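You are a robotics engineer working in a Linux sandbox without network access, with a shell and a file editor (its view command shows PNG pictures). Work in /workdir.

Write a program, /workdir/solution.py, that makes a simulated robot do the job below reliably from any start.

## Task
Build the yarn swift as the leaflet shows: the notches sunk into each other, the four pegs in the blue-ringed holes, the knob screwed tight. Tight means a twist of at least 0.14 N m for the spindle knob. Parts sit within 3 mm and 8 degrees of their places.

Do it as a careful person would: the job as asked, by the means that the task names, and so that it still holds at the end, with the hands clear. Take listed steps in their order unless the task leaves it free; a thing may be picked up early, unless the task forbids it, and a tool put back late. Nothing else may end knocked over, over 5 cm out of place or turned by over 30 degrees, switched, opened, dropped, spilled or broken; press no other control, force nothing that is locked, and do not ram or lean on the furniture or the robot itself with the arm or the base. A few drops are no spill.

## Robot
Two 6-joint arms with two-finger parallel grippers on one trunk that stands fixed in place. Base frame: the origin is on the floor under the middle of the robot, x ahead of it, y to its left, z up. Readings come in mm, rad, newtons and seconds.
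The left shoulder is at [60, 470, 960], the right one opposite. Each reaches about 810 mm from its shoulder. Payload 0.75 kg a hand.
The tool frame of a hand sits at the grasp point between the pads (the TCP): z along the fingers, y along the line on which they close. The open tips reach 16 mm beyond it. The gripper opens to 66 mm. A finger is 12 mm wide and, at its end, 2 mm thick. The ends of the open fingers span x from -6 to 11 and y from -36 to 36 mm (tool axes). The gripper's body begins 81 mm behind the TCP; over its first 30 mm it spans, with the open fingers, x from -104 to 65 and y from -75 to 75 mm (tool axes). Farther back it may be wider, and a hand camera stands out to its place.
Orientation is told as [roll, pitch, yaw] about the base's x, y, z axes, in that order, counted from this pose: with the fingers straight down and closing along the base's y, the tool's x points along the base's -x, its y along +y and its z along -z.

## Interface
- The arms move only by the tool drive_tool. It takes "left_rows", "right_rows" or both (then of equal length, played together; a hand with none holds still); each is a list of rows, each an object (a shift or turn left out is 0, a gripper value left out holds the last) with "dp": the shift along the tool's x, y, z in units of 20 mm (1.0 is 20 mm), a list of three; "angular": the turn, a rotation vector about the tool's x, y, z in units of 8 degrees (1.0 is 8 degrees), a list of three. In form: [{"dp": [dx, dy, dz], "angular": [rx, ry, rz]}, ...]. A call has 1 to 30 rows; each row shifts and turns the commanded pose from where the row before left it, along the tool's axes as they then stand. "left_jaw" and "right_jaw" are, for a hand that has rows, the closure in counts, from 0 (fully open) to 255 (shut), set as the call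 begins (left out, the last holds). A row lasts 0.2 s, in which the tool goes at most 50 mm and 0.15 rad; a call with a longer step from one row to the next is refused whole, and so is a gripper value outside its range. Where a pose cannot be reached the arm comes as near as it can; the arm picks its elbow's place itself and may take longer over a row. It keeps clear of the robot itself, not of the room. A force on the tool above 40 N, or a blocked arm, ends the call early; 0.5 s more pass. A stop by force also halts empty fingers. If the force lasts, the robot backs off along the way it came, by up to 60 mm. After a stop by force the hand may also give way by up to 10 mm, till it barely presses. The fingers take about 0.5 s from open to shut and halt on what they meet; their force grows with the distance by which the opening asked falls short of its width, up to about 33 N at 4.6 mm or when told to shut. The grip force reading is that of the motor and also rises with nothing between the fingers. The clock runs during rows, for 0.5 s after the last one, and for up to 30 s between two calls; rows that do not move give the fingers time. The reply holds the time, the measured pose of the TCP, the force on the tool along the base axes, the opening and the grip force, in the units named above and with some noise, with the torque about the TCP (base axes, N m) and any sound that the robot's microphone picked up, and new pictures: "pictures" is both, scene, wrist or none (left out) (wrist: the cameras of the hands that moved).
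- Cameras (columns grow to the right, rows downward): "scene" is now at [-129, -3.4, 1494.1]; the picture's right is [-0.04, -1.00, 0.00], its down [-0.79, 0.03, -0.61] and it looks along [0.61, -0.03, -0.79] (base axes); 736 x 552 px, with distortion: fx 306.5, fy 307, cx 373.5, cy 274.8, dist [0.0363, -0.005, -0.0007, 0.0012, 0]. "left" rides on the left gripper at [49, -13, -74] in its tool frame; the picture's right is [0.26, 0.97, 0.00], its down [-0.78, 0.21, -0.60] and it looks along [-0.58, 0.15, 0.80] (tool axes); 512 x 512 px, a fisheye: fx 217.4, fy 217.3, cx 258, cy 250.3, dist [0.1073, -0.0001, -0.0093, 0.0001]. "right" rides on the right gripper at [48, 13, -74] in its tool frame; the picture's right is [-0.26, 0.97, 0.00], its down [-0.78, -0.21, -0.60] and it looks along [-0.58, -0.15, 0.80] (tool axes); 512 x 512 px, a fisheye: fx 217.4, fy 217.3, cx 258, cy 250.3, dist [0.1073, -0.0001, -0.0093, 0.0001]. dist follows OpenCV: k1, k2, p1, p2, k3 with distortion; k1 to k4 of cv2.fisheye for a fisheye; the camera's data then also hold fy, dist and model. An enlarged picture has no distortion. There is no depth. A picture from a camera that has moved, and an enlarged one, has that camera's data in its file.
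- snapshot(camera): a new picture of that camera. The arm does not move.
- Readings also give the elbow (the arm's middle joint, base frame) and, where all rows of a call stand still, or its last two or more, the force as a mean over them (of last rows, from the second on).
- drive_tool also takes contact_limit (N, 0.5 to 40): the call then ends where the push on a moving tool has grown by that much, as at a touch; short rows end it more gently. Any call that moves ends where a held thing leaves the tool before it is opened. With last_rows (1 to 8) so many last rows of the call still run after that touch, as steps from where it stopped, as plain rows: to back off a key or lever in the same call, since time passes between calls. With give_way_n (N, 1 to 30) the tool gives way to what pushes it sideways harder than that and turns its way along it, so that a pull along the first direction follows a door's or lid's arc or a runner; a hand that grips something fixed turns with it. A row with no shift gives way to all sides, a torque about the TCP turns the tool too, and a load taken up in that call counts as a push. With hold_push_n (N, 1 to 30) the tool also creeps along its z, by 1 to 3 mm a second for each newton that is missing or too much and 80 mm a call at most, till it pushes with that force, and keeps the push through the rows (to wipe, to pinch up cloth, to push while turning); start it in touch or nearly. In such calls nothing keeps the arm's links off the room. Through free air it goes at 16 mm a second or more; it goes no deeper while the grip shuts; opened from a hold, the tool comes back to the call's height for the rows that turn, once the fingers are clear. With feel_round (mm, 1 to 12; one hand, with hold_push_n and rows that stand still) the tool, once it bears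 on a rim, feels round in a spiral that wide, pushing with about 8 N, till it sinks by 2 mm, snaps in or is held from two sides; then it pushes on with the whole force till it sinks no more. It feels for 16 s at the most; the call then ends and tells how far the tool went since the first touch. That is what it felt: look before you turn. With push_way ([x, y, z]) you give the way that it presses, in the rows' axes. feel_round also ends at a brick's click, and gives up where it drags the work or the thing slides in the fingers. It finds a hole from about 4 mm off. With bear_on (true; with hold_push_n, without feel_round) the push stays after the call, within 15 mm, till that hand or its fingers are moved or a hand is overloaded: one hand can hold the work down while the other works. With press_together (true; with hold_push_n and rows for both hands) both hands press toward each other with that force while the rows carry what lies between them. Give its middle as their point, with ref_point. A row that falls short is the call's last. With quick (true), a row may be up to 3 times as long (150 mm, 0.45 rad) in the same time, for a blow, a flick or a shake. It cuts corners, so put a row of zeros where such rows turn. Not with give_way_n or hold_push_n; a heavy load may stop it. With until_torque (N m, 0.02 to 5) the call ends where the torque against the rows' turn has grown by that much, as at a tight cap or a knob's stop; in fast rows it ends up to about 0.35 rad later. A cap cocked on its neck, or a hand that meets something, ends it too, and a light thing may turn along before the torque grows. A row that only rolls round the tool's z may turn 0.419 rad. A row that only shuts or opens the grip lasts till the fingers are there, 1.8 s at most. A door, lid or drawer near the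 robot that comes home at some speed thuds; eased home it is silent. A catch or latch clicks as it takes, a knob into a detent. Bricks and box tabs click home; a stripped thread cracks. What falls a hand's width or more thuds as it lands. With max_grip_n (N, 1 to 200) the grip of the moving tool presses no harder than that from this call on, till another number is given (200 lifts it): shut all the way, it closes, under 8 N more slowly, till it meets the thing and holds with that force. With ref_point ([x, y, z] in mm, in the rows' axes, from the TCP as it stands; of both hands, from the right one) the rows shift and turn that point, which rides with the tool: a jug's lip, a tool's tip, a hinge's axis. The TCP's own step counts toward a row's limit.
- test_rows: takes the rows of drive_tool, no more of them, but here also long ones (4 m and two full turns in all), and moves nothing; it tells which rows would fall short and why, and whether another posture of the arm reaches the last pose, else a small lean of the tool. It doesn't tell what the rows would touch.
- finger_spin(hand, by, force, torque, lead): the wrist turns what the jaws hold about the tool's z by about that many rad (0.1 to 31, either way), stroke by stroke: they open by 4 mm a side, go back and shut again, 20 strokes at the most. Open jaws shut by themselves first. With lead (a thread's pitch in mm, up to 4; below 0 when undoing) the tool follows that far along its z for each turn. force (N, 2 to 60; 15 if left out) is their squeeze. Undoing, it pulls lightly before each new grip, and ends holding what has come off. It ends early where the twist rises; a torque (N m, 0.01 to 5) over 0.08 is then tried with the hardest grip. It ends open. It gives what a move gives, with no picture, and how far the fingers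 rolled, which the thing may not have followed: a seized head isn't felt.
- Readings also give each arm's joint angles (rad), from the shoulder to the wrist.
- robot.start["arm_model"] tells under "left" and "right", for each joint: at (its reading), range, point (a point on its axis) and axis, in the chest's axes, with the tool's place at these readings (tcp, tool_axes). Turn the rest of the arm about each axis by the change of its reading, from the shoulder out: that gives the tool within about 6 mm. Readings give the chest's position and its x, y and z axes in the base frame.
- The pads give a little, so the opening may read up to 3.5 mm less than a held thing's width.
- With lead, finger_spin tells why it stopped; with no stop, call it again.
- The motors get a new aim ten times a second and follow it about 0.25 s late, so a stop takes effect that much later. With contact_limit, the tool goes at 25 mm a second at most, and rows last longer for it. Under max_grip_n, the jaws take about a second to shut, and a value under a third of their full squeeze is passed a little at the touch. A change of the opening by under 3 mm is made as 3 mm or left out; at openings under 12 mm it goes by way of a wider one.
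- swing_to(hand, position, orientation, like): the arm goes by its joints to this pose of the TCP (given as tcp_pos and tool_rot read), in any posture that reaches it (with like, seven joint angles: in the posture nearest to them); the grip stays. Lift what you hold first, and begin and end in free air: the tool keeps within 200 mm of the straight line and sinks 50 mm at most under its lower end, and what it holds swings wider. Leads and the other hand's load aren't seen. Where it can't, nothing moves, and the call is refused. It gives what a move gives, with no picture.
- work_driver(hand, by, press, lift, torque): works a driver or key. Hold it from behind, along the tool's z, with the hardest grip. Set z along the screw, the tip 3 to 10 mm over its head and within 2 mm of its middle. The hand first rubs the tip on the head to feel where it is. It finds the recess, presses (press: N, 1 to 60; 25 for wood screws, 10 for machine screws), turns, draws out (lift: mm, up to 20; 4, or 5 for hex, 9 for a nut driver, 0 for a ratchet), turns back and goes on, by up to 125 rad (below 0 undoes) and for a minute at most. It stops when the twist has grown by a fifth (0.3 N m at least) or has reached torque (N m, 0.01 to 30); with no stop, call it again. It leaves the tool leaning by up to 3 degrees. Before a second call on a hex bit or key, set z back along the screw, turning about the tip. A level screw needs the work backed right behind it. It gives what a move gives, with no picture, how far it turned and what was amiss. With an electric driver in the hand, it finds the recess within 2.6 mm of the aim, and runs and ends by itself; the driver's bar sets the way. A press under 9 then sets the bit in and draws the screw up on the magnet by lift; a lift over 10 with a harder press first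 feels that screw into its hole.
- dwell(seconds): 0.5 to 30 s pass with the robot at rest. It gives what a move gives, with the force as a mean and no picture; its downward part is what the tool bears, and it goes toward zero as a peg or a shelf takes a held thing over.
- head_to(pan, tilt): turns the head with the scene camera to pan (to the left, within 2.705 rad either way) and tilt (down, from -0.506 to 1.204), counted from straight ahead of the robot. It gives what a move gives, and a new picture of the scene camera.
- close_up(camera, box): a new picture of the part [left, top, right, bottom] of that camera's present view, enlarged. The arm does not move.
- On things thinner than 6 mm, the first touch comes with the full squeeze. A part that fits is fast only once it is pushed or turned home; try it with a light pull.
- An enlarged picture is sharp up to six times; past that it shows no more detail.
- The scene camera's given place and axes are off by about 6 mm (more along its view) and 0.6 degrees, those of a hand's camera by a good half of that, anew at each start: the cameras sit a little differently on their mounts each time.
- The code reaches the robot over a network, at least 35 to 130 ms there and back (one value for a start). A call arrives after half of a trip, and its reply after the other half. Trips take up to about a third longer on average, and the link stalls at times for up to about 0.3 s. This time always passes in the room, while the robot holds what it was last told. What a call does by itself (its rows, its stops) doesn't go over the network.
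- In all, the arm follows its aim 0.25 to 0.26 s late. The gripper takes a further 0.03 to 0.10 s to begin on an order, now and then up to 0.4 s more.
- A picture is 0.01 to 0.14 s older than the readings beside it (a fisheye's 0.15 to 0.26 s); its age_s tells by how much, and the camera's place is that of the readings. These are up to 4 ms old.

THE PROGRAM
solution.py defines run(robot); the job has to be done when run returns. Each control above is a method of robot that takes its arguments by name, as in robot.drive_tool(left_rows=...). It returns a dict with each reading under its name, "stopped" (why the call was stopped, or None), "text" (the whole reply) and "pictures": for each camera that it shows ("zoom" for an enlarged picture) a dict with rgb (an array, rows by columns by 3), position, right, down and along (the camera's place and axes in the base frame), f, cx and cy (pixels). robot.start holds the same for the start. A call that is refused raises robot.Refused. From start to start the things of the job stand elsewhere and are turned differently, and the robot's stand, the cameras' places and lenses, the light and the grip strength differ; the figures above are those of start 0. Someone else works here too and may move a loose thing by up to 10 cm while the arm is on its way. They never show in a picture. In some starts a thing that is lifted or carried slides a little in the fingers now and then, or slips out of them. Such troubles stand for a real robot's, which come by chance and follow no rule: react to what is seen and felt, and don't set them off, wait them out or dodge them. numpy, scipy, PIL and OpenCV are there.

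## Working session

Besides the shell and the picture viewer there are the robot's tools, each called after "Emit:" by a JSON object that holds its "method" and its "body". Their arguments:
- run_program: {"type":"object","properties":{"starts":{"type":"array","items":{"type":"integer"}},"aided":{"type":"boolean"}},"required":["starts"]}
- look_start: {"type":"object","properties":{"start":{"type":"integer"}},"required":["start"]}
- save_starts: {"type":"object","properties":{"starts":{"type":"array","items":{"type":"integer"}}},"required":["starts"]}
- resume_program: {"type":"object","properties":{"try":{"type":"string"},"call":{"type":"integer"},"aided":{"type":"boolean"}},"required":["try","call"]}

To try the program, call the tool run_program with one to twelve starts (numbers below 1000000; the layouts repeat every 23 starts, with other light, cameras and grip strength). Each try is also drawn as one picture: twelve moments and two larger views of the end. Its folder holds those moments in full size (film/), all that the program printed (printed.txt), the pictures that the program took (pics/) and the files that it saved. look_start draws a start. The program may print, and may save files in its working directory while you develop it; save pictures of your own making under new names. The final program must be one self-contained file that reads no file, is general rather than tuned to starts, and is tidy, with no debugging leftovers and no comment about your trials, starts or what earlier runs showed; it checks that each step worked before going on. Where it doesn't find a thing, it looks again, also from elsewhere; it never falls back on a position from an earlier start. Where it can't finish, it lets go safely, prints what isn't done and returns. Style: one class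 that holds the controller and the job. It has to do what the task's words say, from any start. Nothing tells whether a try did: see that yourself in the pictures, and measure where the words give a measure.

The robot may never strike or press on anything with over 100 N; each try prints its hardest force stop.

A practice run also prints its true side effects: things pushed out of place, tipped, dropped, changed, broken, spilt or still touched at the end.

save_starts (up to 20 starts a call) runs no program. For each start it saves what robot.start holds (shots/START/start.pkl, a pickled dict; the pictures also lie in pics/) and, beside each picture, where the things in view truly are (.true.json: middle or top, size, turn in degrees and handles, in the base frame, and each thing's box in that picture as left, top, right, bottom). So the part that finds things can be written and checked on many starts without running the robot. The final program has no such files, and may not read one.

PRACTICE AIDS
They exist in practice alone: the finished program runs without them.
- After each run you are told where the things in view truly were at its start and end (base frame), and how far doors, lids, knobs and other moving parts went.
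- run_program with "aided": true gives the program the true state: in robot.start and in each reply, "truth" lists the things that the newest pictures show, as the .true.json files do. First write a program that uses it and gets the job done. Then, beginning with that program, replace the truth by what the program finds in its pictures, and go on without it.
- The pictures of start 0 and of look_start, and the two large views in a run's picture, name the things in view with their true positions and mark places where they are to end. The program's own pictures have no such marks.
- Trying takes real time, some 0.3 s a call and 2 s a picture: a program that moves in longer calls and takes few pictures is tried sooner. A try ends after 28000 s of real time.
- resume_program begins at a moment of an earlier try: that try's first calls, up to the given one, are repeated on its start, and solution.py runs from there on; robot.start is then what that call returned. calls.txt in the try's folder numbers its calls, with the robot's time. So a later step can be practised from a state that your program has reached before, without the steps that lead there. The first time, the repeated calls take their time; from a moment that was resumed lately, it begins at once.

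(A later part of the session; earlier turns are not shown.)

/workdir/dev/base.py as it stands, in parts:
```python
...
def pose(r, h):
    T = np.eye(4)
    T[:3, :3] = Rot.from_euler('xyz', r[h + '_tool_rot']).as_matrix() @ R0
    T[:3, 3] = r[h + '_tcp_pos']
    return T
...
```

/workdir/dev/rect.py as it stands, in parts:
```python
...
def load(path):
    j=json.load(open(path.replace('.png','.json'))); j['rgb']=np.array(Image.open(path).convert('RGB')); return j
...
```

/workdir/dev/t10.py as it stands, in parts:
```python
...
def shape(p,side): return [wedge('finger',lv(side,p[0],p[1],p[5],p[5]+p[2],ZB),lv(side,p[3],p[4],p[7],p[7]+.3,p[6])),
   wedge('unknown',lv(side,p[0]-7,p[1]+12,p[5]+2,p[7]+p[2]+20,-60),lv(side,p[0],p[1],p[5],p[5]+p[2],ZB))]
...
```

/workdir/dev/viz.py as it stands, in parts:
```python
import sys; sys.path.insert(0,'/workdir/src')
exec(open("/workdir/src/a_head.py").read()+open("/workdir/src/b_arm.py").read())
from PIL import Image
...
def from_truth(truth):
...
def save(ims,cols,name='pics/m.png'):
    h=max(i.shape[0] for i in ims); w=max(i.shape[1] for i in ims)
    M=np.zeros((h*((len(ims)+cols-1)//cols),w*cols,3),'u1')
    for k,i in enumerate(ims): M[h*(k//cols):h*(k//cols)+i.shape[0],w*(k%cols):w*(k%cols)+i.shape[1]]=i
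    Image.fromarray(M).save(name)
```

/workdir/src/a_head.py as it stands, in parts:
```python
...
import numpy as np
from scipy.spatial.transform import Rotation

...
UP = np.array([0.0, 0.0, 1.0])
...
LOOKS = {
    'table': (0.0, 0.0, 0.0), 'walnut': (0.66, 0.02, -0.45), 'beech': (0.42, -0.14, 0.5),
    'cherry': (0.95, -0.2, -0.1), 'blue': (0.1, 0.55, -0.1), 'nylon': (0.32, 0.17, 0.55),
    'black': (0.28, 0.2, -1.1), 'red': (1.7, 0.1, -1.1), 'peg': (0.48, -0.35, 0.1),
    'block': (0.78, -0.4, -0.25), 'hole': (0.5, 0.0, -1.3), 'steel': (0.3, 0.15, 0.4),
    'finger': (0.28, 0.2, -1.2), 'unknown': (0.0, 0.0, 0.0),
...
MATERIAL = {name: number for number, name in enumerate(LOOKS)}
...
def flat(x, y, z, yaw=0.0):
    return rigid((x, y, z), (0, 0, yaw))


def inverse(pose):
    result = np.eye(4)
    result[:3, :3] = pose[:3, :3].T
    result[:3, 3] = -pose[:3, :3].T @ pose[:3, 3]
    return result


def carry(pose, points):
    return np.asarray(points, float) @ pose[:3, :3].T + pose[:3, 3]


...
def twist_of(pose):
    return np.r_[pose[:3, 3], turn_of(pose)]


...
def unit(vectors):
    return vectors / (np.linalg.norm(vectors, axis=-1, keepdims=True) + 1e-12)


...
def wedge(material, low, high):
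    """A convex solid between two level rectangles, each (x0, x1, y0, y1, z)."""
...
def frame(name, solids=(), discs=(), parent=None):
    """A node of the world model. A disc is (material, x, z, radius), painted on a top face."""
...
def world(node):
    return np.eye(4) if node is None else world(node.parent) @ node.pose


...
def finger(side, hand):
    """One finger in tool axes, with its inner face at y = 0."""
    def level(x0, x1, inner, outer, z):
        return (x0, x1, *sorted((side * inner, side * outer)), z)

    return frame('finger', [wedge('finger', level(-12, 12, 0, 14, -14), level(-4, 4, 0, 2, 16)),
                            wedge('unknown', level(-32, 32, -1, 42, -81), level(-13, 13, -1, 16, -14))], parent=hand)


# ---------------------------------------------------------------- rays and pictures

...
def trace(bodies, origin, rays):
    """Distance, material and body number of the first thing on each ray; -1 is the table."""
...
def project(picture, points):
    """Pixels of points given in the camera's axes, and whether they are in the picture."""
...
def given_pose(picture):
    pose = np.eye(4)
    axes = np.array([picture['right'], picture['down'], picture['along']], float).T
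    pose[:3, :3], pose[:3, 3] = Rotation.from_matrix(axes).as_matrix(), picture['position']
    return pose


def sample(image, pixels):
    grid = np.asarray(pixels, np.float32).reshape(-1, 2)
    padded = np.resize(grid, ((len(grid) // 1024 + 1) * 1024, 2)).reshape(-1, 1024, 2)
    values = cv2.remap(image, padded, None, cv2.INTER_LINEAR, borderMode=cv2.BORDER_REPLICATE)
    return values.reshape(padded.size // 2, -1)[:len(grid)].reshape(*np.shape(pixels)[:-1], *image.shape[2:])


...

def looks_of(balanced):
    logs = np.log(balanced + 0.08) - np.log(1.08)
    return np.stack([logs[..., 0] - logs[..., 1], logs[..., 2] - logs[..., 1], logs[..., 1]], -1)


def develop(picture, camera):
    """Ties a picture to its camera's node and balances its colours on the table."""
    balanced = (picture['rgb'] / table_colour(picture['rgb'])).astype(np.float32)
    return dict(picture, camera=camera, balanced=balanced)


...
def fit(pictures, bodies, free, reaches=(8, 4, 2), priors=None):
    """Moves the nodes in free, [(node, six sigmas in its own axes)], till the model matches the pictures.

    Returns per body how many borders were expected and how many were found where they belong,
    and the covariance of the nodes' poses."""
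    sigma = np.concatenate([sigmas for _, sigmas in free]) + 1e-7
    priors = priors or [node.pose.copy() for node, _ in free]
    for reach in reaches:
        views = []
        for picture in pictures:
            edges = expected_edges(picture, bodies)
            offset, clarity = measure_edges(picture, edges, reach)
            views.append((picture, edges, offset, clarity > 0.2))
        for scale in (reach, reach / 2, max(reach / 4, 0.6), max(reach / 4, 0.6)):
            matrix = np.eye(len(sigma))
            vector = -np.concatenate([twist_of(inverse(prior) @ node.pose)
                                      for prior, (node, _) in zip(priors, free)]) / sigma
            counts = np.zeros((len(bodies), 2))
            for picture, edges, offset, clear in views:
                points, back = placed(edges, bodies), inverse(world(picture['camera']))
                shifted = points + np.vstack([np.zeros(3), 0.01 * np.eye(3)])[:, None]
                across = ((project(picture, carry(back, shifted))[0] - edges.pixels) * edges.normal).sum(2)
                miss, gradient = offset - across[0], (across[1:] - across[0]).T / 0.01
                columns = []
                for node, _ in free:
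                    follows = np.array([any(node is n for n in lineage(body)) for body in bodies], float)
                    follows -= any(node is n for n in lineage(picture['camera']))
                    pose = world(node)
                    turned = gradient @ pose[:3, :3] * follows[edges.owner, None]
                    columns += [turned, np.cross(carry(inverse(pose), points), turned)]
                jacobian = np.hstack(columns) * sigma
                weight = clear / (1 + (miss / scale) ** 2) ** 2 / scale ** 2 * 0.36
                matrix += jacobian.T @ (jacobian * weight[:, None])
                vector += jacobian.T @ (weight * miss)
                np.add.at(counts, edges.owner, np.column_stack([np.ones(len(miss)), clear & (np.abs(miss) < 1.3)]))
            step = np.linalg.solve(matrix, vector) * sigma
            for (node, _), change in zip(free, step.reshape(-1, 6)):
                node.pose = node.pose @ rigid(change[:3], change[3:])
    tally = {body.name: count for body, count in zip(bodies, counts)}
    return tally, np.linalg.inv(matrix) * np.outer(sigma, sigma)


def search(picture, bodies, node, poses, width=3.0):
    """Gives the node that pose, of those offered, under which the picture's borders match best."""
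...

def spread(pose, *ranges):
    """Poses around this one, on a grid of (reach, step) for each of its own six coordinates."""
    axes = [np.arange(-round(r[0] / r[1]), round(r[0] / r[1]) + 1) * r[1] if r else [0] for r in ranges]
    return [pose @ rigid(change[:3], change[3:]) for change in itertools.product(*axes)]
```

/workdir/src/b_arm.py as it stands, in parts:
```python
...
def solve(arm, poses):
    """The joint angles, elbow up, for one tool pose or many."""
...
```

View /workdir/pics/m.png

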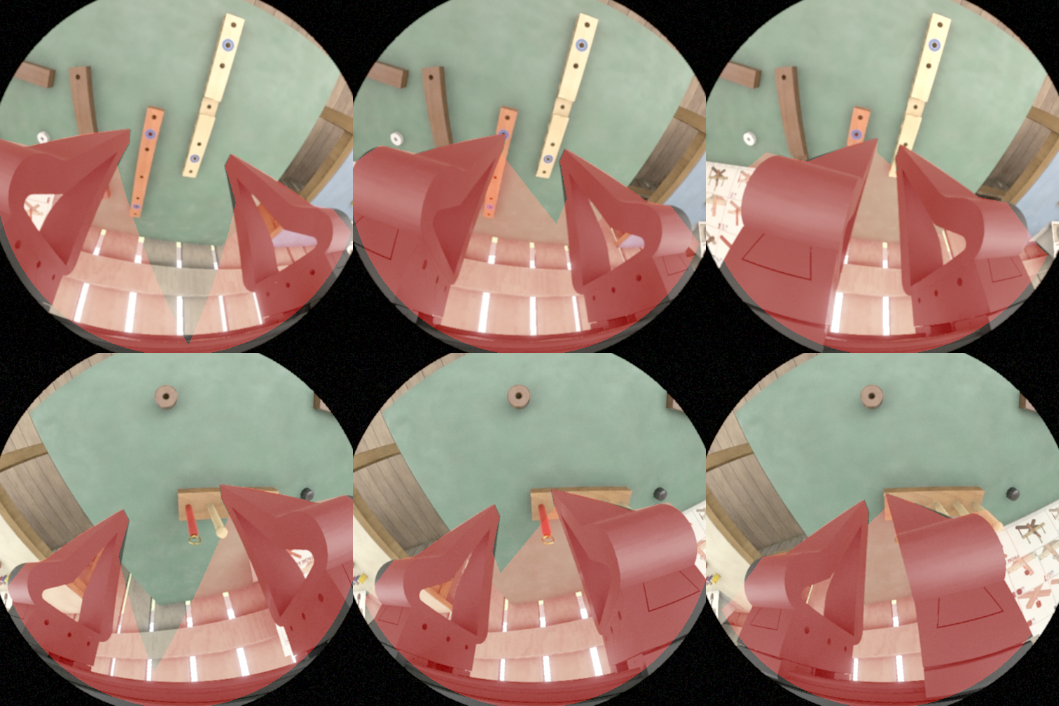

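```bash
cd /workdir && python - <<'E'
s=open('src/a_head.py').read()
a=s.index("    return frame('finger'"); b=s.index("# ---------------------------------------------------------------- rays")
s=s[:a]+'''    middle = level(-12.7, 13.6, 2.9, 15.3, -14)
    return frame('finger', [wedge('finger', middle, level(-2.3, 8.1, 0.1, 0.4, 16.2)),
                            wedge('unknown', level(-36, 26, 6, 42, -81), middle),
                            wedge('unknown', level(5, 24, 10, 36, -81), level(5, 23, 10, 35, -38))], parent=hand)


'''+s[b:]
# full prior factors in fit
s=s.replace('''    """Moves the nodes in free, [(node, six sigmas in its own axes)], till the model matches the pictures.
''','''    """Moves the nodes in free, [(node, covariance in its own axes)], till the model matches the pictures.
''')
s=s.replace("    sigma = np.concatenate([sigmas for _, sigmas in free]) + 1e-7\n","    root = block_diag(*(np.linalg.cholesky(doubt + 1e-14 * np.eye(6)) for _, doubt in free))\n")
s=s.replace('''            matrix = np.eye(len(sigma))
            vector = -np.concatenate([twist_of(inverse(prior) @ node.pose)
                                      for prior, (node, _) in zip(priors, free)]) / sigma
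''','''            matrix = np.eye(len(root))
            vector = -np.linalg.solve(root, np.concatenate([twist_of(inverse(prior) @ node.pose)
                                                            for prior, (node, _) in zip(priors, free)]))
''')
s=s.replace("np.hstack(columns) * sigma","np.hstack(columns) @ root").replace("np.linalg.solve(matrix, vector) * sigma","root @ np.linalg.solve(matrix, vector)")
s=s.replace("np.linalg.inv(matrix) * np.outer(sigma, sigma)","root @ np.linalg.solve(matrix, root.T)")
s=s.replace("from scipy.spatial.transform","from scipy.linalg import block_diag\nfrom scipy.spatial.transform")
s=s.replace("def spread(pose",'''def doubt_of(across, height, tilt, yaw):
    return np.diag(np.array([across, across, height, tilt, tilt, yaw], float) ** 2)


def spread(pose''')
open('src/a_head.py','w').write(s)
E
cat > src/c_find.py <<'E'


# ---------------------------------------------------------------- finding things

CELL = 2.0
GRID = np.stack(np.meshgrid(np.arange(120, 820, CELL), np.arange(-820, 820, CELL), [0.0], indexing='ij'), -1)[:, :, 0]


def stitch(tiles, focal=1000.0):
    """One pinhole picture out of enlargements that share a camera."""
    corners = np.array([(np.array([[0, 0], tile['rgb'].shape[1::-1]]) - (tile['cx'], tile['cy'])) / tile['f']
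                        for tile in tiles]) * focal
    low, high = corners[:, 0].min(0), corners[:, 1].max(0)
    size = tuple(int(v) for v in high - low)
    rgb = np.zeros((*size[::-1], 3), np.uint8)
    for tile, (corner, _) in zip(tiles, corners):
        warp = np.column_stack([np.eye(2) * focal / tile['f'], corner - low])
        cv2.warpAffine(tile['rgb'], warp, size, rgb, cv2.INTER_CUBIC, cv2.BORDER_TRANSPARENT)
    return dict(tiles[0], rgb=rgb, f=focal, fy=focal, cx=-low[0], cy=-low[1])


def plan_view(picture, height):
    """The picture laid on a level plane: the look of each cell, and which cells show the table."""
    pixels, seen = project(picture, carry(inverse(world(picture['camera'])), GRID + height * UP))
    colour = sample(picture['balanced'], pixels)
    look = looks_of(colour)
    green = seen & (np.hypot(look[..., 0], look[..., 1]) < 0.14) & (look[..., 2] > -1.0)
    weights = cv2.resize(np.dstack([colour, seen]).astype(np.float32) * green[..., None], None, fx=0.125, fy=0.125,
                         interpolation=cv2.INTER_AREA)
    weights = cv2.resize(cv2.GaussianBlur(weights, (0, 0), 4), seen.shape[::-1]) + 1e-3
    return looks_of(colour * weights[..., 3:] / weights[..., :3]), seen, green


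def likeness(look, material):
    """How far each look may be that material rather than the table, from 0 to 1."""
    def distance(name):
        return (((look - LOOKS[name]) / (0.17, 0.15, 0.5)) ** 2).sum(-1)

    return np.exp(-distance(material) / 6) * (distance(material) < distance('table') + 1)


def largest(mask):
    count, labels, stats, _ = cv2.connectedComponentsWithStats(mask.astype(np.uint8), connectivity=4)
    return labels == 1 + stats[1:, cv2.CC_STAT_AREA].argmax() if count > 1 else mask


def patches(chance, length, width, count):
    """The places and yaws at which a rectangle best covers a patch of the map."""
    chance = cv2.resize(chance.astype(np.float32), None, fx=0.5, fy=0.5, interpolation=cv2.INTER_AREA)
    reach = int(length / 4 / CELL) + 4
    x, y = np.mgrid[-reach:reach + 1, -reach:reach + 1] * 2 * CELL
    yaws = np.linspace(0, np.pi, 1 if length < 1.3 * width else 48, endpoint=False)
    scores = []
    for yaw in yaws:
        outside = np.maximum(np.abs(x * np.cos(yaw) + y * np.sin(yaw)) - length / 2,
                             np.abs(y * np.cos(yaw) - x * np.sin(yaw)) - width / 2)
        inner, ring = outside < -2, (outside > 4) & (outside < 12)
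        scores.append(cv2.filter2D(chance, -1, inner / inner.sum() - ring / ring.sum(), borderType=cv2.BORDER_CONSTANT))
    best, yaws = np.max(scores, 0), yaws[np.argmax(scores, 0)]
    found = []
    for _ in range(count):
        row, column = np.unravel_index(best.argmax(), best.shape)
        if best[row, column] > 0.12:
            found.append((best[row, column], flat(*GRID[2 * row, 2 * column, :2] + CELL / 2, 0, yaws[row, column])))
        cv2.circle(best, (int(column), int(row)), max(reach // 2, 6), 0, -1)
    return found
E
sed -i 's#open("/workdir/src/b_arm.py").read())#open("/workdir/src/b_arm.py").read()+open("/workdir/src/c_find.py").read())#' dev/viz.py
cat > dev/t12.py <<'E'
from viz import *
import pickle,time
ims=[]; stats={}
for s in range(23,35):
    D=pickle.load(open(f'runs/011_start{s}/log.pkl','rb'))
    cam=frame('scene'); pic=develop(stitch([l['pic'] for l in D['log'] if l['tag']=='tile']),cam); cam.pose=given_pose(pic)
    parts=from_truth(D['truth']); bodies=[b for b in parts.values() if b.pose[2,3]>0]
    search(pic,bodies,cam,spread(cam.pose,0,0,0,(.03,.003),(.03,.003),(.02,.01)),3); tally,_=fit([pic],bodies,[(cam,doubt_of(8,8,.02,.02))],(10,5,3,2))
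    print(s,pic['rgb'].shape,' '.join('%.2f'%(v[1]/max(v[0],1)) for v in tally.values()))
    t=time.time(); look,seen,green=plan_view(pic,750)
    eye=cam.pose[:3,3]; d,m,o=trace(bodies,eye,unit((GRID+750*UP-eye).reshape(-1,3))); m=m.reshape(seen.shape)
    for n,k in MATERIAL.items():
        sel=cv2.erode((m==k).astype('u1'),np.ones((3,3)))>0
        if sel.sum()>5 and n not in('table','unknown'): stats.setdefault(n,[]).append(np.r_[np.median(look[sel&seen],0),likeness(look[sel&seen],n).mean()])
    if s in(24,27,30,32):
        ims.append((np.dstack([likeness(look,'walnut'),green*.3,likeness(look,'nylon')])*seen[...,None]*255).astype('u1')[::-1,::-1])
for n,v in stats.items(): print(n,np.min(v,0),np.mean(v,0),np.max(v,0))
save(ims,2)
E
python dev/t12.py
```

```text
23 (554, 1897, 3) 0.98 0.98 0.94 0.97 0.96 0.97 0.96 1.00 0.95 1.00 0.93 0.98 0.96
24 (553, 1897, 3) 0.82 0.69 0.86 0.96 0.96 0.97 1.00 0.98 1.00 0.89 0.96 0.98 0.88
25 (554, 1898, 3) 0.99 0.97 0.77 0.95 0.97 0.97 0.71 0.99 1.00 0.93 0.96 0.96 0.92
26 (553, 1875, 3) 0.95 0.99 0.77 0.96 0.91 1.00 0.79 0.94 0.97 0.95 0.98 1.00 0.93
27 (552, 1898, 3) 0.99 1.00 0.74 0.97 0.95 1.00 1.00 1.00 1.00 0.98 0.98 0.96 0.98
28 (553, 1895, 3) 0.89 0.97 0.84 0.98 0.97 1.00 1.00 1.00 0.90 0.98 0.96 0.93 0.91
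29 (554, 1899, 3) 0.77 0.72 0.59 0.96 0.96 1.00 1.00 1.00 1.00 0.96 1.00 0.92 0.92
30 (553, 1897, 3) 0.99 1.00 0.47 0.97 0.95 1.00 0.95 1.00 1.00 0.98 1.00 0.91 0.94
31 (553, 1896, 3) 0.97 1.00 0.90 0.97 0.96 1.00 0.96 0.97 0.98 1.00 0.95 0.94 0.94
32 (553, 1898, 3) 0.97 0.99 0.83 0.80 0.93 0.73 0.99 1.00 1.00 1.00 0.98 0.98
33 (551, 1882, 3) 0.99 1.00 1.00 0.95 0.95 1.00 0.93 0.99 1.00 0.96 0.93 0.94 0.89
34 (555, 1898, 3) 0.90 0.83 0.75 0.95 0.94 0.95 0.77 0.99 1.00 0.88 0.87 1.00 0.87
walnut [ 0.49 -0.1  -0.34  0.69] [ 0.52 -0.09 -0.32  0.74] [ 0.55 -0.08 -0.28  0.79]
beech [ 0.24 -0.15  0.4   0.72] [ 0.33 -0.11  0.49  0.84] [ 0.39 -0.07  0.54  0.91]
cherry [ 0.68 -0.29 -0.1   0.6 ] [ 0.75 -0.25 -0.03  0.7 ] [ 0.8  -0.21  0.01  0.76]
nylon [0.18 0.13 0.49 0.87] [0.23 0.16 0.68 0.91] [0.26 0.17 0.79 0.94]
black [ 0.22  0.08 -0.93  0.68] [ 0.23  0.11 -0.83  0.72] [ 0.25  0.12 -0.79  0.76]
red [ 1.45 -0.1  -1.14  0.56] [ 1.51 -0.05 -1.02  0.63] [ 1.63 -0.01 -0.94  0.68]
peg [ 0.37 -0.22  0.18  0.76] [ 0.4  -0.21  0.26  0.8 ] [ 0.43 -0.19  0.3   0.83]
block [ 0.54 -0.33 -0.18  0.62] [ 0.57 -0.3  -0.12  0.68] [ 0.61 -0.27 -0.07  0.75]
hole [ 0.51 -0.43 -1.36  0.18] [ 0.59 -0.35 -1.15  0.25] [ 0.66 -0.28 -1.05  0.31]
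steel [0.21 0.15 0.5  0.82] [0.23 0.17 0.63 0.9 ] [0.24 0.19 0.88 0.94]
```

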